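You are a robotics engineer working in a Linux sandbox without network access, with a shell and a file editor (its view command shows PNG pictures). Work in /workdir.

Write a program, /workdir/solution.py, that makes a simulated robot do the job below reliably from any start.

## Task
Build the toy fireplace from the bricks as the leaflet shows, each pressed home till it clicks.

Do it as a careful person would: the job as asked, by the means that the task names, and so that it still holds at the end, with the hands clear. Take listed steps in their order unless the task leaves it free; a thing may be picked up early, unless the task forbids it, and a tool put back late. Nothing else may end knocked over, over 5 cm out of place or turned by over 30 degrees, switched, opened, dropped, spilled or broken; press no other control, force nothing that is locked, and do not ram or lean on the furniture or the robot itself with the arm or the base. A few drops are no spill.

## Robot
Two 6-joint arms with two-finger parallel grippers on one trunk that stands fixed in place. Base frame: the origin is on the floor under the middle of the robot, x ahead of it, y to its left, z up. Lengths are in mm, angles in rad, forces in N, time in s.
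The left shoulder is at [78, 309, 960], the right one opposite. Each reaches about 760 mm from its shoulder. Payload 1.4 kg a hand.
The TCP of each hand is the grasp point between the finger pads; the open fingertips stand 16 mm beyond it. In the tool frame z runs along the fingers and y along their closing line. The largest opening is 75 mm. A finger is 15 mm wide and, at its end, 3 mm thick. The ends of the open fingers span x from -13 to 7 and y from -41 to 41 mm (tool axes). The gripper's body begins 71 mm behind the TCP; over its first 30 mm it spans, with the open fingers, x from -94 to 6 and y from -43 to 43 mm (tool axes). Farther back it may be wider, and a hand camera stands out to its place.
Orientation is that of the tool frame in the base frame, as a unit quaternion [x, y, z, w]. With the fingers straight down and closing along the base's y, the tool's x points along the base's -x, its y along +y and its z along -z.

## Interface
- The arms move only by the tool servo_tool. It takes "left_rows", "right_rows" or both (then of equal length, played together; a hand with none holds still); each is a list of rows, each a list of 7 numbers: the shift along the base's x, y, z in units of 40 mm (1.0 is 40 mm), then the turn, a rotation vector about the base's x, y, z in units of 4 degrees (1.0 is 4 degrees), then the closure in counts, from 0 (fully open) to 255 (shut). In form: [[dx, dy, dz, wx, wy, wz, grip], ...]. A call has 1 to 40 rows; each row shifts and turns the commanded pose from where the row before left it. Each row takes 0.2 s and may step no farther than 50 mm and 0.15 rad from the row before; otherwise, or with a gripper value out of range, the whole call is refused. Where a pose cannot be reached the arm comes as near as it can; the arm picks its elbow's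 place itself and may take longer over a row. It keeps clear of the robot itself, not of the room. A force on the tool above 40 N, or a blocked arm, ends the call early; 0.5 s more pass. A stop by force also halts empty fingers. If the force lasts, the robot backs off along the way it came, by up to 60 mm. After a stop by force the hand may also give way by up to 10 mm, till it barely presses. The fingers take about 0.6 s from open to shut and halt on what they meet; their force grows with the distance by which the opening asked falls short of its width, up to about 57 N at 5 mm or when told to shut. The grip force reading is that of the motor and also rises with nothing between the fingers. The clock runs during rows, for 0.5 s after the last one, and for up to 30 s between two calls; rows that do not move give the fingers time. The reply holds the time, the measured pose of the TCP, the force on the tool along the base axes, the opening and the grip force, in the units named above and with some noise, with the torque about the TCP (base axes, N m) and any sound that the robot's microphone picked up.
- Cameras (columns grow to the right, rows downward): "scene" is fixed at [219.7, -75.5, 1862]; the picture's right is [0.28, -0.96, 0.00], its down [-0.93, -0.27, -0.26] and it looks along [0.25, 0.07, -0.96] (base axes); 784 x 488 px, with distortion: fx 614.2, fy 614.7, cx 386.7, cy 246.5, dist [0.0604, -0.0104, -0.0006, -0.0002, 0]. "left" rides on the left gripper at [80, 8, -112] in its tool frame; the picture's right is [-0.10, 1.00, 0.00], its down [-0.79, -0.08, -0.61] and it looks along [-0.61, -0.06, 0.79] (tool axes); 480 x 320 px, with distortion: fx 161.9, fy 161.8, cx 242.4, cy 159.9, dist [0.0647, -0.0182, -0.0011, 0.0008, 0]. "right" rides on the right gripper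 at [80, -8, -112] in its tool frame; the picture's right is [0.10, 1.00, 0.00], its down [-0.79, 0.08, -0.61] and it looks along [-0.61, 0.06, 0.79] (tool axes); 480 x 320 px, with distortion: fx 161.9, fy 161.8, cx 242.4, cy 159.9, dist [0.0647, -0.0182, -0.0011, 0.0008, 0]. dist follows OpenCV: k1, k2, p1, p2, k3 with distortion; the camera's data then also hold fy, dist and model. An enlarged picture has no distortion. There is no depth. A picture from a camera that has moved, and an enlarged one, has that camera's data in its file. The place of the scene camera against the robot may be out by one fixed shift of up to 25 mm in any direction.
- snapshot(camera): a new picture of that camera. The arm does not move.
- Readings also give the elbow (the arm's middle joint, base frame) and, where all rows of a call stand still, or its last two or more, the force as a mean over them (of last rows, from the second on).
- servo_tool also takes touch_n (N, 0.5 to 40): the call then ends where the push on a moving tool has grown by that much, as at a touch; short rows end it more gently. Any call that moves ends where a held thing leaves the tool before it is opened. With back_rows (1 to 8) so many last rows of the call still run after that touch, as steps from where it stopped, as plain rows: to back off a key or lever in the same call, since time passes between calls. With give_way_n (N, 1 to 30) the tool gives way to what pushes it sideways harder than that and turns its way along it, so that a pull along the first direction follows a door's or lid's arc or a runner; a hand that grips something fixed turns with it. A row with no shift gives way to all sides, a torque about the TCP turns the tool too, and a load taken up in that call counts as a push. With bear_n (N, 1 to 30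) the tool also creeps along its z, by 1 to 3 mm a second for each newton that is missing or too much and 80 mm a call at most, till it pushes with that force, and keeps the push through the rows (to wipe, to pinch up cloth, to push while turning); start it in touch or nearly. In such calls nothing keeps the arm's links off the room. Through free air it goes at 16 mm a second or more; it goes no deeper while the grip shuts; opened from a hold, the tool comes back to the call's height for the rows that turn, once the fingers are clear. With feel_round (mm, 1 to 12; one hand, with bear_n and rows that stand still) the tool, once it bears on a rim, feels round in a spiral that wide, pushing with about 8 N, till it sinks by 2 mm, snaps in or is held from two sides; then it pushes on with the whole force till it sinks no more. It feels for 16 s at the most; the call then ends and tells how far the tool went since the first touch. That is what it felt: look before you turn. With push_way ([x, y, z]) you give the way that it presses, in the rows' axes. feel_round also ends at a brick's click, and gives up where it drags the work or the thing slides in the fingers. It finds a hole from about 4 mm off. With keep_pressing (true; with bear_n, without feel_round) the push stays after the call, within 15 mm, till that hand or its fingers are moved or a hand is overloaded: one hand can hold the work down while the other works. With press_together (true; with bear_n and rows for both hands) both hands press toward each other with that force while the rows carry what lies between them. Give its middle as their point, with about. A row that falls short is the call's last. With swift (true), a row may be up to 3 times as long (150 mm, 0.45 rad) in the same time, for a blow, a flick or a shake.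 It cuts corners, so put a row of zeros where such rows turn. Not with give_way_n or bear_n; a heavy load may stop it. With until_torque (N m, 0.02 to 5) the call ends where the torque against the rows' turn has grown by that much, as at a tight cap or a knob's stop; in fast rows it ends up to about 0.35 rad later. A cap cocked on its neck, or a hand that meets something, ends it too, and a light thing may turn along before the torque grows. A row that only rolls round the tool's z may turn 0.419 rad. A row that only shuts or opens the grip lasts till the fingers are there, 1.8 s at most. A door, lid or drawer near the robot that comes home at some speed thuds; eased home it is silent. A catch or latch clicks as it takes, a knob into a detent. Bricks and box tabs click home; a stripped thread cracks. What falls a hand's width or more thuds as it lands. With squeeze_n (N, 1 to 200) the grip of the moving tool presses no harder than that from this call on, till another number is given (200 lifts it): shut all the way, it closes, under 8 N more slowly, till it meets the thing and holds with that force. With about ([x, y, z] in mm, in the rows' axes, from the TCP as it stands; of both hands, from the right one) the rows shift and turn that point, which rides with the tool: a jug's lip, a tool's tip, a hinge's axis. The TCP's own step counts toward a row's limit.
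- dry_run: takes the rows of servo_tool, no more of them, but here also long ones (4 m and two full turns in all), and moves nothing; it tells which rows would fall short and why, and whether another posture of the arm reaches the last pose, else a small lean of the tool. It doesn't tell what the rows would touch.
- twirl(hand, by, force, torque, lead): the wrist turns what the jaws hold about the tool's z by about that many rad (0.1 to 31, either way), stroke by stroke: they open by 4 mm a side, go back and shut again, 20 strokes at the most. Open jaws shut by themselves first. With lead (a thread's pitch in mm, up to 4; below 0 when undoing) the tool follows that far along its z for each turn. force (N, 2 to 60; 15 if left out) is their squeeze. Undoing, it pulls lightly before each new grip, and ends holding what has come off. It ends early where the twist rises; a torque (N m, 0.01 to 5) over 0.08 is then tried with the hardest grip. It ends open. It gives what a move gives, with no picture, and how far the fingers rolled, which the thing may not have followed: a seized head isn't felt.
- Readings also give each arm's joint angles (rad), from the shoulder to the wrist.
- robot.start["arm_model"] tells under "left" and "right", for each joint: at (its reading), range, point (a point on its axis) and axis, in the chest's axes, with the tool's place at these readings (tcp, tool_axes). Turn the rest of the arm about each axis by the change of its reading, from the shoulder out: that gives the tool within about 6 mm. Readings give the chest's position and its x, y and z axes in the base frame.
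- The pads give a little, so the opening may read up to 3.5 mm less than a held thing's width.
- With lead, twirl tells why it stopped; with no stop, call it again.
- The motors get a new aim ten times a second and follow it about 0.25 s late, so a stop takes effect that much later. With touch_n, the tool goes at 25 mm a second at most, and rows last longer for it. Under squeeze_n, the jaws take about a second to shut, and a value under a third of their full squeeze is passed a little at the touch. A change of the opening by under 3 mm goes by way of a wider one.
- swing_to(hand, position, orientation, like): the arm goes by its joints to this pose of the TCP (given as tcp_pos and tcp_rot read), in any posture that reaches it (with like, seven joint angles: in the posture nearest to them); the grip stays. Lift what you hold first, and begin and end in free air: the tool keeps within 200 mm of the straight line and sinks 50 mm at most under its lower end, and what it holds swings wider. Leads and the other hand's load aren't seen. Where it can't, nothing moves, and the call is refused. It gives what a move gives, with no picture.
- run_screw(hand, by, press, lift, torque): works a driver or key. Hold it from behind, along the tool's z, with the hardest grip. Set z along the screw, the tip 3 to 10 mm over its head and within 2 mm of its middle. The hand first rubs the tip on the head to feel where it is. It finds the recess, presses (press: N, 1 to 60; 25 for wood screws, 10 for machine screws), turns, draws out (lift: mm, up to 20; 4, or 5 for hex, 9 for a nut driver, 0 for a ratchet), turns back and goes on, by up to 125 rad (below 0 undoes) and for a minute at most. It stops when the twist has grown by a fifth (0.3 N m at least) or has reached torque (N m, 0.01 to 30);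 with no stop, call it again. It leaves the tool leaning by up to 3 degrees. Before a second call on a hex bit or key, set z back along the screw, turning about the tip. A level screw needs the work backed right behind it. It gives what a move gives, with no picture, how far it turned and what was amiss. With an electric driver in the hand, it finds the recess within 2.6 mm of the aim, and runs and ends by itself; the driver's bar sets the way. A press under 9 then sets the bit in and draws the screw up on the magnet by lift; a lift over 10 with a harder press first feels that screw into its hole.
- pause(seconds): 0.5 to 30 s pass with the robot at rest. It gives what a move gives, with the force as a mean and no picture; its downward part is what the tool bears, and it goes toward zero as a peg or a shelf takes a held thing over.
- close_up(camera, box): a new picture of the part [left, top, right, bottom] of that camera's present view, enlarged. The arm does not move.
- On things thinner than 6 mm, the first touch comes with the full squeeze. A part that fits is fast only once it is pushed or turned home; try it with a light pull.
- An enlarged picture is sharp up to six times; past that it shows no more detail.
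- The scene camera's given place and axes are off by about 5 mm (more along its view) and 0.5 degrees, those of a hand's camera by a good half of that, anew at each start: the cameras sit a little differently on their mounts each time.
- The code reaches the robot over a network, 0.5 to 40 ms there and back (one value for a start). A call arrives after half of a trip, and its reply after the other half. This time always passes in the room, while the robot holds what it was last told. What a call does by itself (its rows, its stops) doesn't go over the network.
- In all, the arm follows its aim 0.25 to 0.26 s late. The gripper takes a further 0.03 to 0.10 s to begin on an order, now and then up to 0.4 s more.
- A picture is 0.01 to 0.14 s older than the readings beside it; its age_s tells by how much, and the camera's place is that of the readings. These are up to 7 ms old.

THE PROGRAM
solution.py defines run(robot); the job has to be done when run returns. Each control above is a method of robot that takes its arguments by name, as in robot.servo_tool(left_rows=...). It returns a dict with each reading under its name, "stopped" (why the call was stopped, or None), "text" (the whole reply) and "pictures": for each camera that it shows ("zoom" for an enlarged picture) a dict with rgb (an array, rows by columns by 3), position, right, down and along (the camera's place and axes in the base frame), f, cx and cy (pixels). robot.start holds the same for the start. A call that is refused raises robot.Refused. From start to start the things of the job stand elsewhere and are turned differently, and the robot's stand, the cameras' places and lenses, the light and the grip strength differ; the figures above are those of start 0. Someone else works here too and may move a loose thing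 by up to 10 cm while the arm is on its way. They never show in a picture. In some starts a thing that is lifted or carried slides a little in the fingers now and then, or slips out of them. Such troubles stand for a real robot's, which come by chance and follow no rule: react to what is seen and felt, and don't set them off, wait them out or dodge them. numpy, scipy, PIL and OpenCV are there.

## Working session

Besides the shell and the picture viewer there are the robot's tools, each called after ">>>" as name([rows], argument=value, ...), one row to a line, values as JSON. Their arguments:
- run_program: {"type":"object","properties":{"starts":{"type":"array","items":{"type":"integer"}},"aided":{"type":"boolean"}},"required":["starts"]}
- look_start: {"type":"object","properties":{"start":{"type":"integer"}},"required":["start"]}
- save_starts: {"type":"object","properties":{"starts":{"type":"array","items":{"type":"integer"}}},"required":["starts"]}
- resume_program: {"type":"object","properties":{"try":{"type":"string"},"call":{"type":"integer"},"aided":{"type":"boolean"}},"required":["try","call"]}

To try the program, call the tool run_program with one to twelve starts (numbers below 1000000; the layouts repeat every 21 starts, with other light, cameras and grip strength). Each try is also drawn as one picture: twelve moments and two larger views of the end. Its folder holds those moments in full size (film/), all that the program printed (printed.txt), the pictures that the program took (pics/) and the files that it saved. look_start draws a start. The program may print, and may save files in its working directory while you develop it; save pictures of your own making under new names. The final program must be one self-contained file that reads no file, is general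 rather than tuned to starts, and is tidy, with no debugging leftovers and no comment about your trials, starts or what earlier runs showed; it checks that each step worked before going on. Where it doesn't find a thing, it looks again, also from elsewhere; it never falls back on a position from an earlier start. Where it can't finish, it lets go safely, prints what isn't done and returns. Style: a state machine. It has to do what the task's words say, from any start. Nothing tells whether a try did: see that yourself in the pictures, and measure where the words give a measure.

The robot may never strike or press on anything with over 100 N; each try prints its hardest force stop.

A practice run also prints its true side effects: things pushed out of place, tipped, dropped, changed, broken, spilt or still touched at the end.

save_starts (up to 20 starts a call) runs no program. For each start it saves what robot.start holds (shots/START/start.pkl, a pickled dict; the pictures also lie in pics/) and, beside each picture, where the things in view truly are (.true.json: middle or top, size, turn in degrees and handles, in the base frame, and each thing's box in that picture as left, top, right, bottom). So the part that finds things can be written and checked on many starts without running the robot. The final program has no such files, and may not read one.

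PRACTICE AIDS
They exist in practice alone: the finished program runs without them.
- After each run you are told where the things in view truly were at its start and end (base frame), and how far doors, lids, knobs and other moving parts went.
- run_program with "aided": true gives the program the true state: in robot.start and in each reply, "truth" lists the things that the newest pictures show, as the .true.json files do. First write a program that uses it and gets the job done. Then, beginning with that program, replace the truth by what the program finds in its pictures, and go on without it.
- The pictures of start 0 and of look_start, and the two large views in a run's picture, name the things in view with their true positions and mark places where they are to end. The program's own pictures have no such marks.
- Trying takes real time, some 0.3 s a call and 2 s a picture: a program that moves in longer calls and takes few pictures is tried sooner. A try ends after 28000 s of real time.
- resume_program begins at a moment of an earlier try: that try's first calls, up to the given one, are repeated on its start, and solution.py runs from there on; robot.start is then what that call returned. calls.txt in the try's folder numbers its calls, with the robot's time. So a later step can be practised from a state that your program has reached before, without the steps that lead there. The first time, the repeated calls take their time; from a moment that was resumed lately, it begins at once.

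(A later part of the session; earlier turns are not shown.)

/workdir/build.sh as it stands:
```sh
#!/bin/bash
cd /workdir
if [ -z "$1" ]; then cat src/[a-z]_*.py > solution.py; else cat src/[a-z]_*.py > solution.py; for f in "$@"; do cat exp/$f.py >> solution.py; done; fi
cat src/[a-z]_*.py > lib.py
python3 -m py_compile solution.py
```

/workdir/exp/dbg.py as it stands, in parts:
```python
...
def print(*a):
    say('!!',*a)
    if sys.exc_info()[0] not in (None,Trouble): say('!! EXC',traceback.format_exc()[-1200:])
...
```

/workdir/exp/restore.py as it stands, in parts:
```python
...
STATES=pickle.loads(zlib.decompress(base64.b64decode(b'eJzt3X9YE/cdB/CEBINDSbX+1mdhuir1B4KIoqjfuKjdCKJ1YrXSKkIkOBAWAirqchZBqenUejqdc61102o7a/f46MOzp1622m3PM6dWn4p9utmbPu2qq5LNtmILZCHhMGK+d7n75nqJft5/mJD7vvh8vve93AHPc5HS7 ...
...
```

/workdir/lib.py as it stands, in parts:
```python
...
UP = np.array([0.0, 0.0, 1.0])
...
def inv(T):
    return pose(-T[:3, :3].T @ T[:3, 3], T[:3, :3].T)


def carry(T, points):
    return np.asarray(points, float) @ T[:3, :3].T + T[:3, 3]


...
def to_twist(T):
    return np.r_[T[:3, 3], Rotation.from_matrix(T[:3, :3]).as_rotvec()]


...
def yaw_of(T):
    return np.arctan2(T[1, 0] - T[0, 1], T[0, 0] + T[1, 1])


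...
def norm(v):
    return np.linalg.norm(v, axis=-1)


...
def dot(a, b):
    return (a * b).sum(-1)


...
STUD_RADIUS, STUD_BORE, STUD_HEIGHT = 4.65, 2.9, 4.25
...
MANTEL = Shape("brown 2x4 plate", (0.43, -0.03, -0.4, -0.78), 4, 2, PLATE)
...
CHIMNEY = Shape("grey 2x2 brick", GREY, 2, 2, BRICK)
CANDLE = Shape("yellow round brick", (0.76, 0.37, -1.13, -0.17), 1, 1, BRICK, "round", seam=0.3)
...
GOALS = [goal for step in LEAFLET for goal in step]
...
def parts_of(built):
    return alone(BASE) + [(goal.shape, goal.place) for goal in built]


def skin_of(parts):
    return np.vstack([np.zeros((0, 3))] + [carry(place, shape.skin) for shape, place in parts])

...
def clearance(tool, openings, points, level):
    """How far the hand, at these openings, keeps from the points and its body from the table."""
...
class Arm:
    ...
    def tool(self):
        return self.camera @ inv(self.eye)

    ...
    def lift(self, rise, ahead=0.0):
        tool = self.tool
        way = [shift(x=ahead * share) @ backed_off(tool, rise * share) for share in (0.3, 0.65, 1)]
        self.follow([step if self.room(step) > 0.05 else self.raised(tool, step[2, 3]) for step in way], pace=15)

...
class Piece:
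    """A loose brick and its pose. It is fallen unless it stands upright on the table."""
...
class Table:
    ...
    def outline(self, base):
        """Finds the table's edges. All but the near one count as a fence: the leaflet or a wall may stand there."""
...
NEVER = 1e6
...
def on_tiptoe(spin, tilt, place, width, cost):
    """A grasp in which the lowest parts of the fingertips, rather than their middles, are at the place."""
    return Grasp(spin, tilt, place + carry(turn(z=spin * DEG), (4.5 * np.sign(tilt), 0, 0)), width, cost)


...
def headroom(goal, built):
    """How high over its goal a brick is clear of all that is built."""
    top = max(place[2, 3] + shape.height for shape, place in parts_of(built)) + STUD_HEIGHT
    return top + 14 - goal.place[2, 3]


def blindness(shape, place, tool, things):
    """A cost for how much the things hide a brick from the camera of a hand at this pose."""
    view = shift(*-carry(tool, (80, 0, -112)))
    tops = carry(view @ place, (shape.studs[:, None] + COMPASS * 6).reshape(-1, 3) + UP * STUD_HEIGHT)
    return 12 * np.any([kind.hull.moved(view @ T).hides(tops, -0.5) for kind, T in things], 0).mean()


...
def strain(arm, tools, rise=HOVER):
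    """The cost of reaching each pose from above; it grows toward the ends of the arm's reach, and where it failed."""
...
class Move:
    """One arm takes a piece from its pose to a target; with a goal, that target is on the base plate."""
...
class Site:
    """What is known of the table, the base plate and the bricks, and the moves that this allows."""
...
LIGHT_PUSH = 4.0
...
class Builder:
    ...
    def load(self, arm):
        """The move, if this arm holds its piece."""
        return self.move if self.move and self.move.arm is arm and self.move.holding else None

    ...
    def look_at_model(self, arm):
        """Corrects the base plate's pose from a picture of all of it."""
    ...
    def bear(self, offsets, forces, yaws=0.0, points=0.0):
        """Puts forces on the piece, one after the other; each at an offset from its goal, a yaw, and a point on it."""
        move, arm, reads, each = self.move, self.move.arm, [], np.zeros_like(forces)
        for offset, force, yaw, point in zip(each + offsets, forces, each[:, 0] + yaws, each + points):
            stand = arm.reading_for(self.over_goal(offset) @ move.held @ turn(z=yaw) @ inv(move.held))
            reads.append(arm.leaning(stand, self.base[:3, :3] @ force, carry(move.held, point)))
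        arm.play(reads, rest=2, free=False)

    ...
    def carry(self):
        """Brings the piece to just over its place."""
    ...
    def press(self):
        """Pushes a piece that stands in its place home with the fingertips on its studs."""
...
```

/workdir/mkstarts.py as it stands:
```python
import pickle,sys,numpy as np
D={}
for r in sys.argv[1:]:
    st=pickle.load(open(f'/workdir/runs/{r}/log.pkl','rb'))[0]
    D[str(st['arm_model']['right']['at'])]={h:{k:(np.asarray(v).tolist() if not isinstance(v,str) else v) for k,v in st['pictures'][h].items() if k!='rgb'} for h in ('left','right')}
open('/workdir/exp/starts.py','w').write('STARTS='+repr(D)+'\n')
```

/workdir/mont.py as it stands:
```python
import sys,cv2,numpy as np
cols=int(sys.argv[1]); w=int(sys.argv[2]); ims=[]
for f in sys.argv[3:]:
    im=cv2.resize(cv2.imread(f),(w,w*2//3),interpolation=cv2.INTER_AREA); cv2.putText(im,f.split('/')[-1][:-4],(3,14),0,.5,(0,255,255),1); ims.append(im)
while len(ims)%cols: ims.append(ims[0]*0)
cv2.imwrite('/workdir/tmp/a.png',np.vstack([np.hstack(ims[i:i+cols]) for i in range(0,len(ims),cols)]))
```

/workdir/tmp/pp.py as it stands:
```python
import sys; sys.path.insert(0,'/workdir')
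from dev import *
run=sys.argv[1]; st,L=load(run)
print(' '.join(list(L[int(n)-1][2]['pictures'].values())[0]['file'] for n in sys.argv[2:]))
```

```bash
cd /workdir; cat mkrestore.py; cat exp/restore.py | cut -c1-200 | tail -60
```

```text
run 017 (2 of 6): drag works; brick sat 3 mm higher in fingers than at last sight (hand had not sunk; 2-3.5 mm shifts in pad plane occur in many starts) broke in-hand fit; model hid loose brick from camera at pick
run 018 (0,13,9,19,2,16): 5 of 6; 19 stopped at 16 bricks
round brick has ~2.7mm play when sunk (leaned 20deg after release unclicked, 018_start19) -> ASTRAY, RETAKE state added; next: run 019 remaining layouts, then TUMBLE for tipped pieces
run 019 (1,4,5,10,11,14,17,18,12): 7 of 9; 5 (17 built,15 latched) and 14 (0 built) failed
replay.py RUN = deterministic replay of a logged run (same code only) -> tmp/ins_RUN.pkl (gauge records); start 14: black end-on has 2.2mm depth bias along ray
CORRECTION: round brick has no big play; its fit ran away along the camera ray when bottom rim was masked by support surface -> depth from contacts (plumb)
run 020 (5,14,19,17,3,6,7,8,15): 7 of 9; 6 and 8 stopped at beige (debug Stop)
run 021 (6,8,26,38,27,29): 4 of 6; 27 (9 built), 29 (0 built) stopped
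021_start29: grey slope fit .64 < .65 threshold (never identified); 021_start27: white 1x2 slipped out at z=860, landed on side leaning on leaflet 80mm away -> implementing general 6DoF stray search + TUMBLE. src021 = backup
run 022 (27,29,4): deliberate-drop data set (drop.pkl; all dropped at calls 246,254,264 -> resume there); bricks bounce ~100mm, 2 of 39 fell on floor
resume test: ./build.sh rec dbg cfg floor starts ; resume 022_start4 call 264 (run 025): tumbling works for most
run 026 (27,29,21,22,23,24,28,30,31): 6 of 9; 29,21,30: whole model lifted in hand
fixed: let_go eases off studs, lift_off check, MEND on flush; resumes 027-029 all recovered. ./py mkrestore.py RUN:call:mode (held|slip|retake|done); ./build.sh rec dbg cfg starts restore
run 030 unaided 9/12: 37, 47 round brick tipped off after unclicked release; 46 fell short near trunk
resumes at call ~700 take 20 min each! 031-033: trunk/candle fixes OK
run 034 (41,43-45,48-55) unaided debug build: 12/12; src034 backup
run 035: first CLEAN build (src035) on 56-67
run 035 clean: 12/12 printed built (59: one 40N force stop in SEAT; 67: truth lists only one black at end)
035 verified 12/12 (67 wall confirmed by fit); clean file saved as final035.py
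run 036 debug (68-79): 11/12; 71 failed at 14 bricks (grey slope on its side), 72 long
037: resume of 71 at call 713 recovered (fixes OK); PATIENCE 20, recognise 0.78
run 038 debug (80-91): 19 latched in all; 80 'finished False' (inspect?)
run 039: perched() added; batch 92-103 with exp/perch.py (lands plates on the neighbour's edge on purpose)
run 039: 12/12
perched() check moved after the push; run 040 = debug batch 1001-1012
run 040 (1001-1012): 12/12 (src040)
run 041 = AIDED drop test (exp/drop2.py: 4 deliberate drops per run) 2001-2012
# mkrestore.py run:call:mode ... ; mode done = current goal counts as built with one click short; mode held = piece in hand on its studs
from dev import *
import base64,zlib,re
D={}
for a in sys.argv[1:]:
    run,call,mode=a.split(':'); st,SN=snaps(run); n,S=[x for x in SN if x[0]<=int(call)][-1]; S=dict(S,mode=mode)
    for line in open(f'/workdir/runs/{run}/log.txt'):
        m=re.match(r'\s*(\d+) ',line)
        if m and int(m[1])>int(call): break
        h=re.match(r'===== (\d+) (.*) (left|right) spin (\S+) tilt (\S+) \[(.*?)\] \[(.*?)\]',line)
        if h: S['head']=h[2],h[3],int(h[4]),int(h[5]),np.array(h[6].split(),float),np.array(h[7].split(),float)
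        g=re.search(r'F \S+ \[(.*?)\] (\S+)',line)
        hh=re.search(r' hand \[.*?\] \[(.*?)\]',line)
        if hh: S['H']=np.array(hh[1].split(),float)[:3]
        if g: v=np.array(g[1].split(),float); S['plate']=shift(v[0],v[1],S['level'])@turn(z=float(g[2])*DEG)
    D[str(st['arm_model']['right']['at'])]=S
os.system('cd /workdir; ./py mkstarts.py '+' '.join(a.split(':')[0] for a in sys.argv[1:]))
open('/workdir/exp/restore.py','w').write('import base64,zlib\nSTATES=pickle.loads(zlib.decompress(base64.b64decode(%r)))\n'%base64.b64encode(zlib.compress(pickle.dumps(D)))+'''
def main(b):
    S=STATES[str(REC.start['arm_model']['right']['at'])]
    for a in b.arms: a.errors,a.eye,a.table_colour,a.opening=S['arms'][a.side]; a.opening=a.width
    s=b.site=Site(b.arms,S['plate']); s.table.top=np.unpackbits(S['top']).reshape(s.table.top.shape); s.table.outline(S['plate'])
    s.built=[GOALS[k] for k in S['built']]; s.loose=[Piece(KINDS[k],p) for k,p in S['loose']]
    b.base,b.plate_lost=S['plate'],False; b.sounds+=['click']*len(s.built); b.latched_before=b.latched
    name,side,spin,tilt,tip,at=S['head']; arm=[a for a in b.arms if a.side==side][0]; b.out={arm}
    piece=min(s.loose,key=lambda p:norm(p.middle[:2]-at[:2])); sh=piece.shape
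    goal=min([g for g in GOALS if g.shape is sh and g not in s.built],key=lambda g:norm((b.base@g.place-arm.tool)[:2,3])+g.place[2,3])
    grasp=min([g for g in grasps_of(sh) if (g.spin,g.tilt)==(spin,tilt)],key=lambda g:norm(carry(g.tool,UP*TIP)-tip))
    target=nearest_twin(goal.place,inv(b.base)@arm.tool@inv(grasp.tool),sh.period)
    m=b.move=Move(arm,piece,grasp,piece.place,50,target,grasp.width+9,goal); m.placed=True; m.held=inv(grasp.tool)
    def first():
        b.find_plate=lambda: Builder.find_plate(b)
        if S['mode']=='held': arm.opening=0; m.holding=True; b.let_go(60); return State.CHECK
        if S['mode']=='slip': arm.opening=0; m.holding=True; m.placed=False; return State.RECOVER
        if S['mode']=='carry': arm.opening=0; m.holding=True; m.placed=False; m.held=m.held@shift(*S.get('H',(0,0,0))); return State.CARRY
        if S['mode']=='choose': return State.CHOOSE
        if S['mode']=='lost': s.lost=[Piece([k for k in KINDS if k.name==name][0],arm.tool)]; return State.CHOOSE
        if S['mode']=='check': return State.CHECK
        if S['mode']=='stuck': m.placed=False; return State.RECOVER
        if S['mode']=='retake': m.chances=3; return State.RETAKE
        return b.tick_off()
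    b.find_plate=first; n=len(s.built)+1
    def choose():
        if b.latched>=n: raise Stop
        return Builder.choose(b)
    b.choose=choose; CFG['calls']=330
    b.run()
CFG['main']=main
''')
import base64,zlib
STATES=pickle.loads(zlib.decompress(base64.b64decode(b'eJzt3X9YE/cdB/CEBINDSbX+1mdhuir1B4KIoqjfuKjdCKJ1YrXSKkIkOBAWAirqchZBqenUejqdc61102o7a/f46MOzp1622m3PM6dWn4p9utmbPu2qq5LNtmILZCHhMGK+d7n75nqJft5/m

def main(b):
    S=STATES[str(REC.start['arm_model']['right']['at'])]
    for a in b.arms: a.errors,a.eye,a.table_colour,a.opening=S['arms'][a.side]; a.opening=a.width
    s=b.site=Site(b.arms,S['plate']); s.table.top=np.unpackbits(S['top']).reshape(s.table.top.shape); s.table.outline(S['plate'])
    s.built=[GOALS[k] for k in S['built']]; s.loose=[Piece(KINDS[k],p) for k,p in S['loose']]
    b.base,b.plate_lost=S['plate'],False; b.sounds+=['click']*len(s.built); b.latched_before=b.latched
    name,side,spin,tilt,tip,at=S['head']; arm=[a for a in b.arms if a.side==side][0]; b.out={arm}
    piece=min(s.loose,key=lambda p:norm(p.middle[:2]-at[:2])); sh=piece.shape
    goal=min([g for g in GOALS if g.shape is sh and g not in s.built],key=lambda g:norm((b.base@g.place-arm.tool)[:2,3])+g.place[2,3])
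    grasp=min([g for g in grasps_of(sh) if (g.spin,g.tilt)==(spin,tilt)],key=lambda g:norm(carry(g.tool,UP*TIP)-tip))
    target=nearest_twin(goal.place,inv(b.base)@arm.tool@inv(grasp.tool),sh.period)
    m=b.move=Move(arm,piece,grasp,piece.place,50,target,grasp.width+9,goal); m.placed=True; m.held=inv(grasp.tool)
    def first():
        b.find_plate=lambda: Builder.find_plate(b)
        if S['mode']=='held': arm.opening=0; m.holding=True; b.let_go(60); return State.CHECK
        if S['mode']=='slip': arm.opening=0; m.holding=True; m.placed=False; return State.RECOVER
        if S['mode']=='carry': arm.opening=0; m.holding=True; m.placed=False; m.held=m.held@shift(*S.get('H',(0,0,0))); return State.CARRY
        if S['mode']=='choose': return State.CHOOSE
        if S['mode']=='lost': s.lost=[Piece([k for k in KINDS if k.name==name][0],arm.tool)]; return State.CHOOSE
        if S['mode']=='check': return State.CHECK
        if S['mode']=='stuck': m.placed=False; return State.RECOVER
        if S['mode']=='retake': m.chances=3; return State.RETAKE
        return b.tick_off()
    b.find_plate=first; n=len(s.built)+1
    def choose():
        if b.latched>=n: raise Stop
        return Builder.choose(b)
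    b.choose=choose; CFG['calls']=330
    b.run()
CFG['main']=main
```

```bash
cd /workdir && sed -n 50,260p src/d_arm.py
```

```text
class Trouble(Exception):
    """A step did not work; the message says what was seen."""


class Arm:
    """One arm with its camera. Its poses are true ones, corrected for the errors of its readings."""

    # How large each error may be: the arm's seat, the joints' zeros, their sag, and the camera's mount.
    LIKELY = np.r_[[3] * 3, [0.3 * DEG] * 3, [1.5 * DEG] * 6, [0.7 * DEG] * 2, [2 * DEG] * 2, [3] * 3, [0.4 * DEG] * 3]
    STIFFNESS = np.array([300, 300, 300, 11, 11, 11]) * 1000.0

    def __init__(self, robot, side, sounds):
        self.robot, self.side, self.sounds = robot, side, sounds
        start = robot.start
        self.chain = Chain(start["arm_model"][side], pose(start["chest position"], np.array(start["chest axes"]).T))
        first = start["pictures"][side]
        self.view, self.bulge = Picture(first), np.array(first.get("dist", [0, 0]))[:2]
        self.mount = inv(self.chain.tool) @ self.view.read
        self.mount[:3, 3] = 80, np.sign(self.mount[1, 3]) * 7.9, -111.6
        self.bias = (self.view.read @ inv(self.mount) - self.chain.tool)[:3, 3]
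        self.eye = self.mount.copy()
        self.errors = np.zeros(len(self.LIKELY))
        self.outward = np.sign(self.chain.foot[1])
        self.opening, self.table_colour, self.missed = WIDEST, None, []
        self.note(start)
        self.aim = self.read

    def note(self, reply):
        axes = Rotation.from_quat(reply[self.side + "_tcp_rot"]).as_matrix()
        self.read = pose(reply[self.side + "_tcp_pos"] + self.bias, axes)
        self.width = reply[self.side + "_width"]
        self.listen(reply)

    def listen(self, reply):
        self.sounds += re.findall("click|pop", str(reply.get("heard")))

    def camera_at(self, read, errors=None):
        e = self.errors if errors is None else errors
        q = self.chain.joints(read)
        _, points, axes = self.chain.forward(q)
        levers = dot(axes, np.cross(carry(read, (-44, 0, -100)) - points, -UP)) / 300
        bent = self.chain.forward(q + e[6:12] + np.r_[0, e[12:16], 0] * levers)[0]
        seat = shift(*self.chain.foot, self.chain.shoulder[1])
        return seat @ from_twist(e[:6]) @ inv(seat) @ bent @ self.mount @ from_twist(e[16:])

    @property
    def camera(self):
        return self.camera_at(self.read)

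    @property
    def tool(self):
        return self.camera @ inv(self.eye)

    def reading_for(self, tool):
        read = tool
        for _ in range(4):
            if self.chain.room(read) < -0.1:
                break
            read = read @ inv(self.camera_at(read) @ inv(self.eye)) @ tool
        return read

    def room(self, tools):
        """The joints' room at true poses, with a reserve that keeps the elbow well bent."""
        flange = self.eye @ inv(self.mount @ from_twist(self.errors[16:]))
        return self.chain.room(tools @ flange, self.errors[6:12], 9)

    def screens(self):
        """The hand's own parts, in its camera's frame."""
        return [solid.moved(inv(self.eye)) for solid in finger_solids(self.width) + [PALM]]

    def sees(self, place, radius):
        """Whether the camera has all round the place in view, and from high enough."""
        camera = self.camera
        ray, rim = place - camera[:3, 3], carry(inv(camera), place + radius * COMPASS)
        return norm(ray[:2]) < -1.3 * ray[2] and self.view.shows(self.view.project(rim), 14).all()

    def enlarge(self, box):
        reply = self.robot.close_up(camera=self.side, box=np.round(box, 1).tolist())
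        picture = Picture(reply["pictures"]["zoom"])
        self.read = picture.read @ inv(self.mount)
        self.listen(reply)
        return picture

    def look(self, points, least=40):
        """An enlarged picture that takes in the points (camera frame) as far as the view does."""
        flat = points[:, :2] / np.maximum(points[:, 2:], 0.4 * norm(points)[:, None])
        r2 = np.minimum(dot(flat, flat), 2.5)[:, None]
        pixels = self.view.centre + self.view.f * flat * (1 + self.bulge[0] * r2 + self.bulge[1] * r2 ** 2)
        low, high = np.clip([pixels.min(0), pixels.max(0)], 0, self.view.size)
        half = self.view.size * np.clip(((high - low) / self.view.size).max() / 2, least / self.view.size[0], 0.5)
        middle = np.clip((low + high) / 2, half, self.view.size - half)
        return self.enlarge(np.r_[middle - half, middle + half])

    def look_at(self, place, radius):
        return self.look(carry(inv(self.camera), place) + radius * np.vstack([COMPASS, UP / 2, -UP / 2]))

    def play(self, reads, rest=1, free=True):
        """Steps through the poses (as read), then stands for some rows.

        In free air, the way the arm comes to rest off its command is learnt and allowed for in the next move.
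        """
        closure = float(np.clip(255 * (1 - self.opening / WIDEST), 0, 255))
        rows = []
        for read in reads:
            step, spin = (read - self.aim)[:3, 3], to_twist(read @ inv(self.aim))[3:]
            count = int(max(norm(step) / 45, norm(spin) / 0.14)) + 1
            rows += [np.r_[step / 40 / count, spin / (4 * DEG) / count, closure].tolist()] * count
            self.aim = read
        rows += [[0.0] * 6 + [closure]] * rest
        for first in range(0, len(rows), 40):
            try:
                reply = self.robot.servo_tool(**{self.side + "_rows": rows[first:first + 40]})
            except self.robot.Refused as refusal:
                self.aim = self.read
                raise Trouble(str(refusal)) from None
            self.note(reply)
            if reply["stopped"] or (reads and "out of reach" in reply["text"]):
                self.missed += [] if reply["stopped"] else [self.aim]
                self.aim = self.read
                raise Trouble(reply["stopped"] or f"the {self.side} arm fell short")
        if free:
            self.aim = between(self.aim, self.read, 0.5 if norm((self.aim - self.read)[:3, 3]) < 5 else 1)

    def follow(self, way, pace=40, **options):
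        """Goes along a way of true poses, gathering speed at its start and easing in at its end."""
        way = [self.tool] + list(way)
        legs = [max(norm((b - a)[:3, 3]) / pace, norm(to_twist(b @ inv(a))[3:]) / 0.13, 1e-6)
                for a, b in zip(way, way[1:])]
        marks, steps = np.r_[0, np.cumsum(legs)], np.zeros(1)
        while steps.sum() < marks[-1]:
            rows = np.arange(len(steps) + 1.0)
            steps = np.minimum(np.minimum(0.4 + 0.35 * rows, 0.1 + 0.25 * rows[::-1]), 1)
        along = np.interp(np.cumsum(steps) / steps.sum() * marks[-1], marks, np.arange(len(way)))
        poses = [between(way[int(t)], way[int(t) + 1], t % 1) for t in np.minimum(along, len(legs) - 1e-9)]
        self.play([self.reading_for(tool) for tool in poses], **options)

    def raised(self, tool, height):
        """The pose lifted to the height, and drawn in toward the shoulder as far as the arm needs."""
        inward = np.r_[unit(self.chain.foot - tool[:2, 3]), 0]
        rise = max(0, height - tool[2, 3])
        tries = np.array([shift(*inward * pull + UP * rise * share) @ tool
                          for share in (1, 0.75, 0.5, 0.25) for pull in np.linspace(0, 1.5 * rise * share, 25)])
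        return next(iter(tries[self.room(tries) > min(0.05, self.room(tool))]), tool)

    def lift(self, rise, ahead=0.0):
        tool = self.tool
        way = [shift(x=ahead * share) @ backed_off(tool, rise * share) for share in (0.3, 0.65, 1)]
        self.follow([step if self.room(step) > 0.05 else self.raised(tool, step[2, 3]) for step in way], pace=15)

    def swing(self, end, height):
        """A way up to the height, round by an even turn of all joints, and down to the end."""
        a, b = self.raised(self.tool, height), self.raised(end, height)
        qa, qb = self.chain.joints(a), self.chain.joints(b)
        count = int(max(norm((b - a)[:3, 3]) / 20, np.abs(qb - qa).max() / 0.12)) + 2
        way = [a]
        for t in np.linspace(0, 1, count)[1:-1]:
            tool = self.raised(self.chain.forward(qa + (qb - qa) * t)[0], min(a[2, 3], b[2, 3]))
            way.append(shift(x=max(0, intrusion(tool) - (1 - t) * intrusion(a) - t * intrusion(b))) @ tool)
        return way + [b, end]

    def leaning(self, read, force, point):
        """The command with which the soft joints, standing at this pose, put the force on the point."""
        q = self.chain.joints(read)
        _, points, axes = self.chain.forward(q)
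        torques = dot(axes, np.cross(carry(read, point) - points, force))
        for share in (1, 0.8, 0.6, 0.4, 0.2, 0):
            command = self.chain.forward(q + torques / self.STIFFNESS * np.r_[1, 1, 1, share, share, share])[0]
            if self.chain.room(command) > 0.01:
                break
        return command

    def stroke(self, way):
        """Goes along a way of true poses, bearing down lightly with the fingertips."""
        self.play([self.leaning(self.reading_for(tool), -3 * UP, TIP * UP) for tool in way], free=False)

    def grip(self, opening, **options):
        self.opening = opening
        self.play([], rest=3, **options)


def fit_errors(sights, base):
    """Fits each arm's errors and the base plate's pose to sights of it: (arm, reading, pose in the camera)."""
    arms = list(dict.fromkeys(arm for arm, _, _ in sights))
    size = len(Arm.LIKELY)
    scale = np.array([1.2, 1.2, 1.5, 7 / DEG, 7 / DEG, 7 / DEG])
    level = lambda v: shift(*base[:3, 3] + v[:3]) @ turn(z=yaw_of(base) + v[3] * DEG)

    def misfit(sight, own, common):
        arm, read, seen = sight
        return to_twist(inv(level(common)) @ arm.camera_at(read, own * Arm.LIKELY) @ seen) * scale

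    x = np.zeros(size * len(arms) + 4)
    for round_ in range(4):
        tie = np.r_[np.ones(len(x) - 4), np.zeros(4)]
        A, b, misfits = np.diag(tie), -tie * x, []
        for sight in sights:
            used = np.r_[arms.index(sight[0]) * size + np.arange(size), len(x) - 4 + np.arange(4)]
            off = misfit(sight, *np.split(x[used], [size]))
            J = np.array([misfit(sight, *np.split(x[used] + d, [size])) - off for d in 0.01 * np.eye(size + 4)]).T * 100
            weight = 1 / (1 + dot(off, off) / 25) if round_ > 1 else 1
            A[np.ix_(used, used)] += weight * J.T @ J
            b[used] -= weight * J.T @ off
            misfits.append(norm(off))
        x += np.linalg.solve(A, b)
    for k, arm in enumerate(arms):
        arm.errors = x[k * size:(k + 1) * size] * Arm.LIKELY
    return level(x[-4:]), np.array(misfits)
```

```bash
cd /workdir && ./py mont.py 2 800 $(./py tmp/pp.py 041_start2002 932 986 1021 916); for r in 03 04; do ./py st.py $r | grep start | awk '{s=$1; for(i=2;i<=NF;i++) if($i ~ /O/ && $i !~ /^bei/ && $i !~ /^ora/ && $i !~ /^bla/) s=s" "(i-NF)":"$i; if(s!=$1) print s}'; done | cut -c1-150
```

```text
030_start20 -18:red:nnOpOR -5:gre:OpR
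030_start32 -14:red:OpR
030_start33 -6:gre:pOr| -4:gre:nnOpR
030_start34 -5:gre:pOr|
030_start36 0:gre:OOpOR
030_start37 -20:red:OP
030_start42 -4:gre:nOpR
030_start47 -4:gre:PO|P
034_start41 -18:red:OP
034_start43 -8:whi:PO| -4:gre:PO|
034_start44 -8:gre:OpR
034_start48 -8:whi:OP -7:bro:Onpr|pr|pr|pr|pr| -5:gre:pOr|
036_start68 -4:gre:nPO
036_start69 -8:whi:OpR
036_start70 -6:gre:npnPO| -3:yel:pnOnP
036_start71 -15:red:OpOr|P
036_start72 -5:gre:pOR -2:yel:pOnP
036_start73 -4:gre:PO|
036_start74 -8:whi:pnPO|P
036_start76 -12:red:pRO|P
036_start78 -2:yel:On -1:gre:nnOpR
036_start79 -19:red:nOpR -4:gre:nnnPO|P 0:gre:OpOr|P
038_start83 -19:red:npOr|P -18:red:pOR
038_start84 -5:gre:nnOpR -4:gre:PO|
038_start85 -5:gre:pROO|P
038_start86 -5:gre:OpR
038_start87 -1:gre:PO|P
038_start90 -4:gre:PO|P
038_start91 -4:gre:nOpR
039_start100 -4:gre:pOr|P -1:yel:npOnP
039_start102 -13:red:OpR -3:gre:npRO|P
039_start92 -13:red:OpR -12:red:PO -10:whi:OpR -3:gre:pOr|n
039_start93 -6:gre:OpR -5:gre:npOr|n
039_start94 -4:gre:pOr|
039_start96 -3:gre:pOr| -2:yel:nOn 0:yel:nOP
039_start97 -5:gre:nOpR
040_start1003 -21:red:nnnnnpOR
040_start1006 -14:red:OpR -4:gre:npOr|P
040_start1007 -19:red:pOr|P -5:gre:OpR -4:gre:nnOpR
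040_start1008 -2:yel:nPO|n
040_start1009 -4:gre:OpR 0:yel:OnP
040_start1011 -4:gre:pOR -3:gre:pOr|P
040_start1012 -3:gre:OpR
041_start2001 -1:gre:nnPO|
041_start2002 -4:gre:npRO| -3:yel:pnOnP 0:gre:pOr|pr|pr|pr|pr|pr|nnnnnpr|!|!|!|!|!|!|!|!|nnnpr|pnpr|pr!
041_start2003 -20:red:nnnpOr| -18:red:OpOR
041_start2004 -24:red:OpR
041_start2006 -14:red:OpOr|P -3:gre:PO|
041_start2007 -5:gre:OpOr|P
041_start2008 -4:gre:OpR
041_start2009 -8:bro:OpnP
```

View /workdir/tmp/a.png

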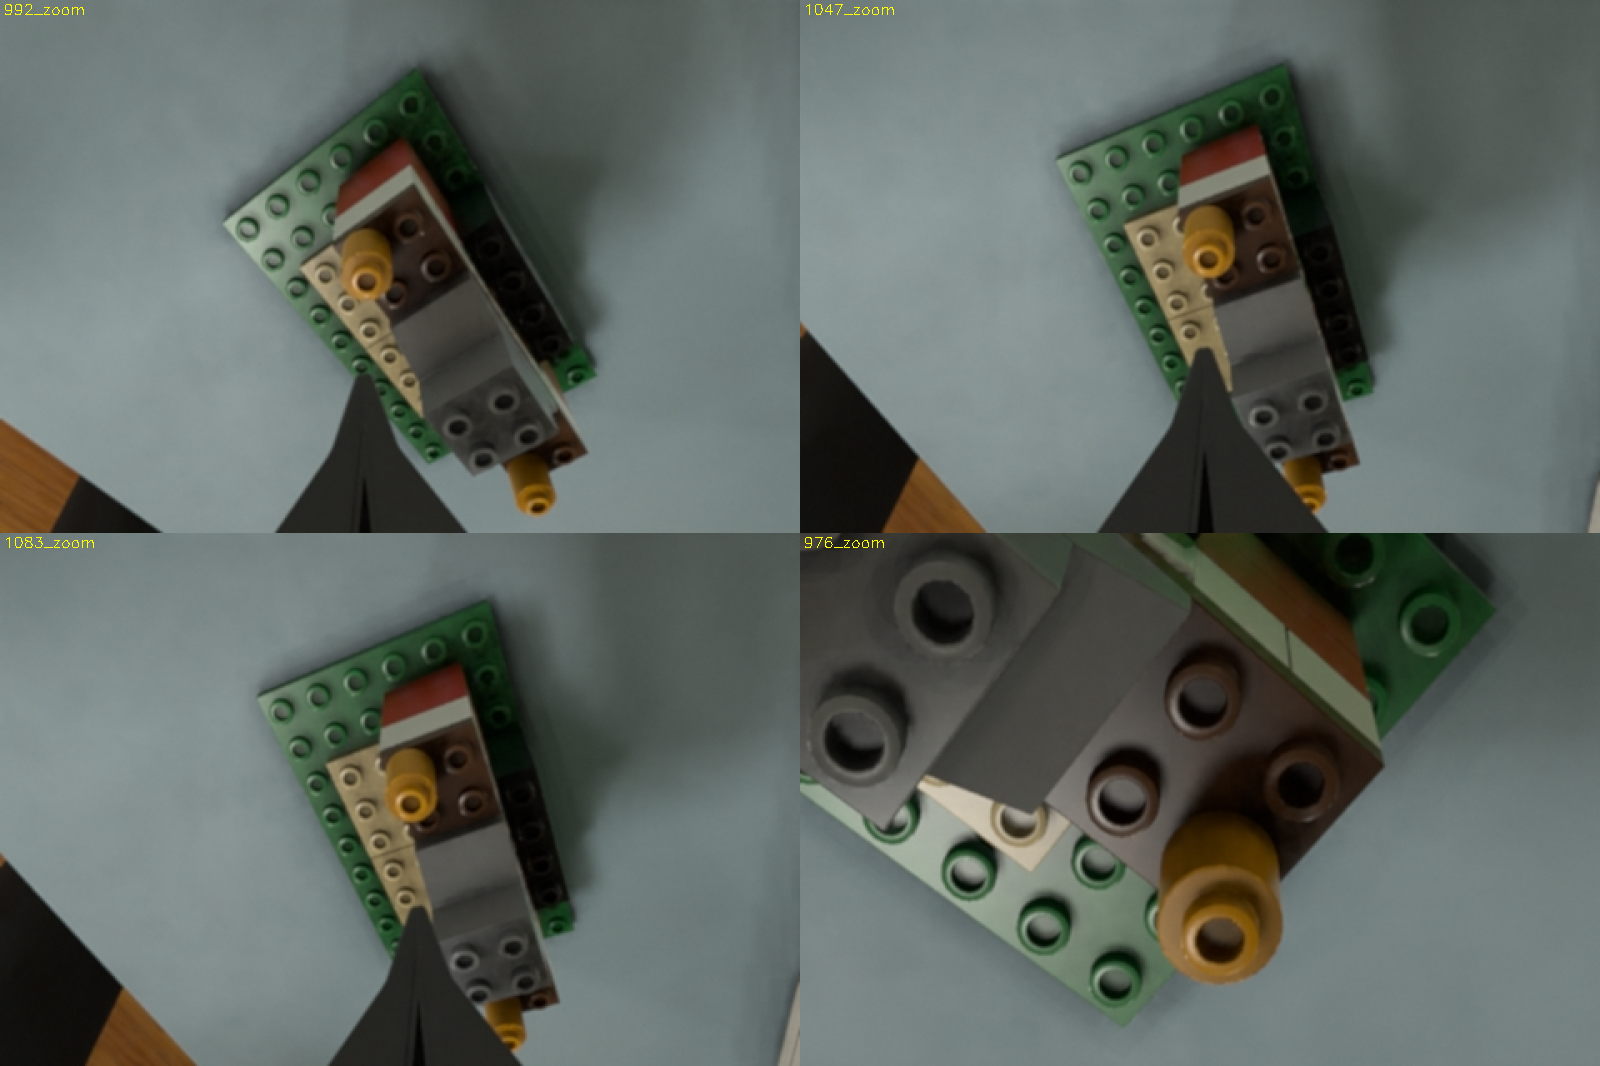

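```bash
cd /workdir && cat > tmp/heard2.py <<'E'
import pickle,sys
st,L=pickle.load(open('/workdir/runs/%s/log.pkl'%sys.argv[1],'rb'))
last=None
for c in range(730,len(L)):
    if L[c-1][0]!='close_up': continue
    t=L[c-1][2].get('truth') or []
    s=' '.join('%s:%d/%d-%d/t%d'%(x['name'][:3],x['centre'][2],*x['foot_top_z'],x['tilt']) for x in t if x['centre'][2]>770 and 'leaf' not in x['name'] and 'black' not in x['name'])
    if s!=last and c<935: print(c,s.replace('/t0',''))
    last=s
E
./py tmp/heard2.py 041_start2002 | cut -c1-220; cat exp/cfg.py; cat exp/dbg.py | cut -c1-220
```

```text
731 red:777/766-789 red:777/766-789 whi:796/785-808 whi:796/785-808 whi:796/785-808 bro:809/804-815 bro:809/804-815 gre:822/810-834
737 red:777/766-789 red:777/766-789 whi:797/785-808 whi:797/785-808 whi:797/785-808 bro:809/804-815 bro:809/804-815 gre:822/810-834
742 red:777/766-789 red:777/766-789 whi:796/785-808 whi:796/785-808 whi:796/785-808 bro:809/804-815 bro:809/804-815 gre:822/810-834
847 red:777/766-789 red:777/766-789 whi:797/785-808 whi:797/785-808 whi:797/785-808 bro:809/804-815 bro:809/804-815 gre:822/810-834
849 red:777/766-789 red:777/766-789 whi:796/785-808 whi:796/785-808 whi:797/785-808 bro:809/804-815 bro:809/804-815 gre:822/810-834
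853 red:777/766-789 red:777/766-789 whi:797/785-808 whi:797/785-808 whi:797/785-808 bro:809/804-815 bro:809/804-815 gre:822/810-834
861 red:777/766-789 red:777/766-789 whi:796/785-808 whi:796/785-808 whi:797/785-808 bro:809/804-815 bro:809/804-815 gre:822/810-834
868 red:777/766-789 red:777/766-789 whi:797/785-808 whi:797/785-808 whi:797/785-808 bro:809/804-815 bro:809/804-815 gre:822/810-834
876 red:777/766-789 red:777/766-789 whi:796/785-808 whi:796/785-808 whi:797/785-808 bro:809/804-815 bro:809/804-815 gre:822/810-834
878 red:777/766-789 red:777/766-789 whi:796/785-808 whi:796/785-808 whi:796/785-808 bro:809/804-815 bro:809/804-815 gre:822/810-834
880 red:777/766-789 red:777/766-789 whi:796/785-808 whi:796/785-808 whi:797/785-808 bro:809/804-815 bro:809/804-815 gre:822/810-834
883 red:777/766-789 red:777/766-789 whi:797/785-808 whi:797/785-808 whi:797/785-808 bro:809/804-815 bro:809/804-815 gre:822/810-834
892 red:777/766-789 red:777/766-789 whi:796/785-808 whi:796/785-808 whi:797/785-808 bro:809/804-815 bro:809/804-815 gre:822/810-834
894 red:777/766-789 red:777/766-789 whi:796/785-808 whi:796/785-808 whi:796/785-808 bro:809/804-815 bro:809/804-815 gre:822/810-834
896 red:777/766-789 red:777/766-789 whi:796/785-808 whi:796/785-808 whi:797/785-808 bro:809/804-815 bro:809/804-815 gre:822/810-834
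899 red:777/766-789 red:777/766-789 whi:797/785-808 whi:797/785-808 whi:797/785-808 bro:809/804-815 bro:809/804-815 gre:822/810-834
907 red:777/766-789 red:777/766-789 whi:796/785-808 whi:796/785-808 whi:797/785-808 bro:809/804-815 bro:809/804-815 gre:822/810-834
909 red:777/766-789 red:777/766-789 whi:796/785-808 whi:796/785-808 whi:796/785-808 bro:809/804-815 bro:809/804-815 gre:822/810-834
911 red:777/766-789 red:777/766-789 whi:796/785-808 whi:796/785-808 whi:797/785-808 bro:809/804-815 bro:809/804-815 gre:822/810-834
914 red:777/766-789 red:777/766-789 whi:797/785-808 whi:797/785-808 whi:797/785-808 bro:809/804-815 bro:809/804-815 gre:822/810-834
922 red:777/766-789 red:777/766-789 whi:796/785-808 whi:797/785-808 whi:796/785-808 bro:809/804-815 bro:809/804-815 gre:822/810-834
929 red:777/766-789 red:777/766-789 whi:797/785-808 whi:797/785-808 whi:797/785-808 bro:809/804-815 bro:809/804-815 gre:822/810-834
CFG['limit']=19; CFG['calls']=1600
import traceback,builtins
LOG=open('log.txt','w'); CFG=dict(limit=19,calls=1600)
def say(*a): builtins.print(*a,file=LOG,flush=True)
import sys
def print(*a):
    say('!!',*a)
    if sys.exc_info()[0] not in (None,Trouble): say('!! EXC',traceback.format_exc()[-1200:])
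def f1(v,n=1): return '['+' '.join('%.*f'%(n,x) for x in np.ravel(v))+']'
FITS=[]
_fit_parts=fit_parts
def fit_parts(*a,**k):
    f=_fit_parts(*a,**k); FITS.append(f); return f
def hook(cls,name,after,always=False):
    old=getattr(cls,name)
    def new(self,*a,**k):
        r=None
        try:
            r=old(self,*a,**k); return r
        finally:
            try: after(self,r,*a,**k)
            except Stop: raise
            except Exception: say('hook',traceback.format_exc())
    setattr(cls,name,new)
class Stop(BaseException): pass
def N(): return len(REC.log)
def shot(tag,n):
    if not FITS: return ''
    fs=[f for f in FITS[-n:] if f.outline.picture is FITS[-1].outline.picture]; del FITS[:]
    draw(fs,'%04d_%s'%(N(),tag),1.5); return f1([f.quality for f in fs],2)
def a_state(name):
    def f(b,r):
        m=b.move; del FITS[:]
        say('%d %s -> %s'%(N(),name.upper(),r and r.name))
        if name=='choose' and m: say('=====',len(b.site.built),m.piece.shape.name,m.arm.side,'spin',m.grasp.spin,'tilt',m.grasp.tilt,f1(carry(m.grasp.tool,UP*TIP)),f1(tw(m.start)[[0,1,5]],0),'GOAL' if m.goal else f1(tw(m
        if name=='choose' and m and m.piece.fallen: say('   fallen: w %.0f tool %.0f>%.0f piece %.0f>%.0f'%(m.grasp.width,180-lean_of(m.start@m.grasp.tool)/DEG,180-lean_of(m.target@m.grasp.tool)/DEG,lean_of(m.start)/DEG,
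        if name=='calibrate': say('  base',f1(tw(b.base)))
        if name in('survey','search') and b.site: say('  loose',len(b.site.loose),'missing',[k.name for k in b.site.missing()],'doubts',[f1(d[:2],0) for d in b.site.doubts])
        if name=='choose' and b.site: SNAP.append((N(),snapshot(b)))
        if name=='check' and r is State.CHOOSE and b.site and len(b.site.built)>=CFG['limit'] and CFG['limit']<19: raise Stop
        if N()>CFG['calls'] or b.setbacks>CFG.get('setbacks',99): raise Stop
    return f
SNAP=[]
def snapshot(b):
    s=b.site
    return dict(arms={a.side:(a.errors,a.eye,a.table_colour,a.opening) for a in b.arms},top=np.packbits(s.table.top),level=s.table.level,plate=s.plate.place,built=[GOALS.index(g) for g in s.built],loose=[(KINDS.index(p.s
for s_ in State:
    if s_.name!='DONE': hook(Builder,s_.name.lower(),a_state(s_.name.lower()))
hook(Builder,'sight',lambda b,r,*a,**k: say('   ',N(),'sight',shot('sight',1),f1(tw(inv(b.move.start)@b.move.arm.tool@inv(b.move.grasp.tool))),'z %.1f'%(b.move.start[2,3]-b.site.table.level)))
hook(Builder,'gauge',lambda b,r,*a,**k: say('   ',N(),'gauge',shot('gauge',3),r is not None and f1(r,2),f1(tw(inv(b.base)@b.move.arm.tool@b.move.held@inv(b.move.target))[3:]),f1(tw(b.base)[[0,1,2]]),'%.1f'%(yaw_of(b.base
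hook(Builder,'look_at_model',lambda b,r,*a,**k: say('   ',N(),'model',shot('model',1),f1(tw(b.base)[:3]),'%.1f'%(yaw_of(b.base)/DEG)))
hook(Builder,'nudge',lambda b,r,off,p: say('   ',N(),'nudge',f1(off,2),'%.1f'%norm(off)))
hook(Builder,'push_home',lambda b,r,k: say('   ',N(),'rock' if k else 'push',b.latched,['click'] if b.clicked else []))
hook(Builder,'look_in_hand',lambda b,r,*a,**k: say('   ',N(),'hand',shot('hand',1) if FITS else '',f1(tw(b.move.grasp.tool@b.move.held)),'w',b.move.arm.width))
def a_play(a,r,*x,**k):
    e=[l for l in extra(REC.log[-1][2]['text']) if not l.startswith('stops so far')]
    if e and e!=['heard: click']: say('    play',N(),a.side,e)
hook(Arm,'play',a_play)
_identify=identify
def identify(p,cam,sc,col,place,*a,**k):
    r=_identify(p,cam,sc,col,place,*a,**k); say('    ',N(),'id',f1(place[:2],0),*[(x.shape.name,f1(tw(x.place)[[0,1,2,5]])) for x in r]); IDS.append((N(),cam,[(s.corners,s.planes) for s in sc],col,place)); return r
IDS=[]
def run(robot):
    global REC
    REC=Rec(robot)
    if 'right' not in robot.start['pictures']:
        REC.start=dict(robot.start,pictures={h:dict(p,rgb=np.zeros((320,480,3),np.uint8)) for h,p in STARTS[str(robot.start['arm_model']['right']['at'])].items()})
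    b=Builder(REC); t=time.time()
    try: CFG.get('main',Builder.run)(b)
    except Stop: pass
    except Exception: builtins.print(traceback.format_exc()[-900:])
    finally:
        REC.save(); pickle.dump((SNAP,IDS),open('snap.pkl','wb'))
        builtins.print('built',b.site and len(b.site.built),'latched',b.latched,'finished',b.finished,'calls',N(),'real %.0f'%(time.time()-t))

_find_any=find_any_way_up; ANY=[]
def find_any_way_up(*a):
    f=_find_any(*a); ANY.append(f); del FITS[:]; return f
_recognise=recognise
def recognise(p,cam,sc,col,kinds,place,level):
    del ANY[:]; R=_recognise(p,cam,sc,col,kinds,place,level); r=R and R[1]; draw([best_of(ANY)],'%04d_any'%N(),2)
    say('    ',N(),'any',[k.name for k in kinds],f1(place,0),f1([f.quality for f in ANY],2),'h %.1f'%(lowest(cam@best_of(ANY).T,kinds[0].hull.corners)-level),*([r.shape.name,f1(r.middle),'lean %.0f'%(lean_of(r.place)/DEG
hook(Builder,'perched',lambda b,r,off: r and say('   ',N(),'PERCHED'))
```

```bash
cd /workdir && ./py mkrestore.py 041_start2002:913:done && cat > exp/probe.py <<'E'
def probe(b):
    S=STATES[str(REC.start['arm_model']['right']['at'])]
    for a in b.arms: a.errors,a.eye,a.table_colour,a.opening=S['arms'][a.side]; a.opening=a.width
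    s=b.site=Site(b.arms,S['plate']); s.table.top=np.unpackbits(S['top']).reshape(s.table.top.shape); s.table.outline(S['plate'])
    s.built=list(GOALS); b.base,b.plate_lost=S['plate'],False; b.sounds+=['click']*18; b.latched_before=b.latched
    arm=b.arms[1]; b.out={arm}
    b.look_at_model(arm)
    F=[0]
    def push_home(rocking):
        most=F[0]
        ramp = np.linspace(LIGHT_PUSH, most, 6)
        circle = np.arange(14.0 if rocking else 2)
        forces = np.r_[ramp, 0 * circle + most, ramp[-2::-2]]
        points = np.zeros((len(forces), 3))
        points[6:-3, :2] = rocking * np.c_[np.cos(circle), np.sin(circle)] * np.minimum(3 + circle, 10)[:, None]
        b.bear(0 * UP, -forces[:, None] * UP, points=points+F[1])
        say('   ',N(),'PUSH',most,rocking,b.latched)
    b.push_home=push_home
    def go(goal,point,width,force,tilts=(0,10,-10,20)):
        F[:]=force,point*(1,1,0)
        piece=Piece(goal.shape,s.plate.place@goal.place); s.built.remove(goal); s.loose.append(piece)
        m=b.move=Move(arm,piece,None,piece.place,0,goal.place,0,goal); m.placed=m.flush=True; m.chances=0
        pts=skin_of(parts_of(s.built)); opts=[]
        for spin,tilt in itertools.product(range(0,360,90 if width else 30),tilts):
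            g=on_tiptoe(spin,tilt,point,width,0); tool=s.plate.place@goal.place@g.tool
            if width and abs(dot(point[:2],g.tool[:2,1]))>1: continue
            c=strain(arm,tool,headroom(goal,s.built))+g.cost
            if c<NEVER and clearance(goal.place@g.tool,(width,),pts,0)>1.5:
                opts.append((c+blindness(goal.shape,goal.place,goal.place@g.tool,parts_of(s.built))+.3*norm(to_twist(inv(arm.tool)@tool)[3:]),g))
        say('#####',N(),goal.shape.name,f1(carry(goal.place,point)),width,force,len(opts))
        try:
            if opts:
                g=min(opts,key=lambda o:o[0])[1]; s.pressing=lambda *a:(arm,g); b.press()
        except Trouble as t:
            print(t); arm.lift(40)
        s.loose.remove(piece); s.built.append(goal)
        if b.latched>=19: say('CLICKED'); raise Stop
    chim=[g for g in GOALS if g.shape is CHIMNEY][0]; top=lambda sh,x,y: np.array([x,y,sh.height+STUD_HEIGHT])
    mant=[g for g in GOALS if g.shape is MANTEL]
    go(chim,top(CHIMNEY,0,0),13,30,(0,))
    for x,y in ((8,0),(-8,0)): go(chim,top(CHIMNEY,x,y),13,30)
    for g,sg in zip(mant,(-1,1)):
        free=[p for p in g.shape.studs if p[0]*sg>20 and all(norm(carry(g.place,p)-c.place[:3,3])>3 for c in GOALS if c.shape is CANDLE)]
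        for p in free: go(g,p+UP*STUD_HEIGHT,0,28)
    for x,y in ((0,8),(0,-8)): go(chim,top(CHIMNEY,x,y),13,30)
    for x,y in ((8,0),(-8,0)): go(chim,top(CHIMNEY,x,y),13,36)
CFG['main']=probe
E
./build.sh rec dbg cfg starts restore probe && ./py - <<'E'
from dev import *
for g in GOALS[-7:]: print(g.shape.name,g.place[:3,3],yaw_of(g.place))
print(MANTEL.studs)
E
```

```text
brown 2x4 plate [-32.  16.  64.] 0.0
brown 2x4 plate [32. 16. 64.] 0.0
grey sloped brick [-16.   16.   70.4] 3.141592653589793
grey sloped brick [16.  16.  70.4] 0.0
grey 2x2 brick [ 0.  16.  89.6] 0.0
yellow round brick [-56.    8.   70.4] 0.0
yellow round brick [56.   8.  70.4] 0.0
[[-24.   -8.    6.4]
 [-24.    8.    6.4]
 [ -8.   -8.    6.4]
 [ -8.    8.    6.4]
 [  8.   -8.    6.4]
 [  8.    8.    6.4]
 [ 24.   -8.    6.4]
 [ 24.    8.    6.4]]
```

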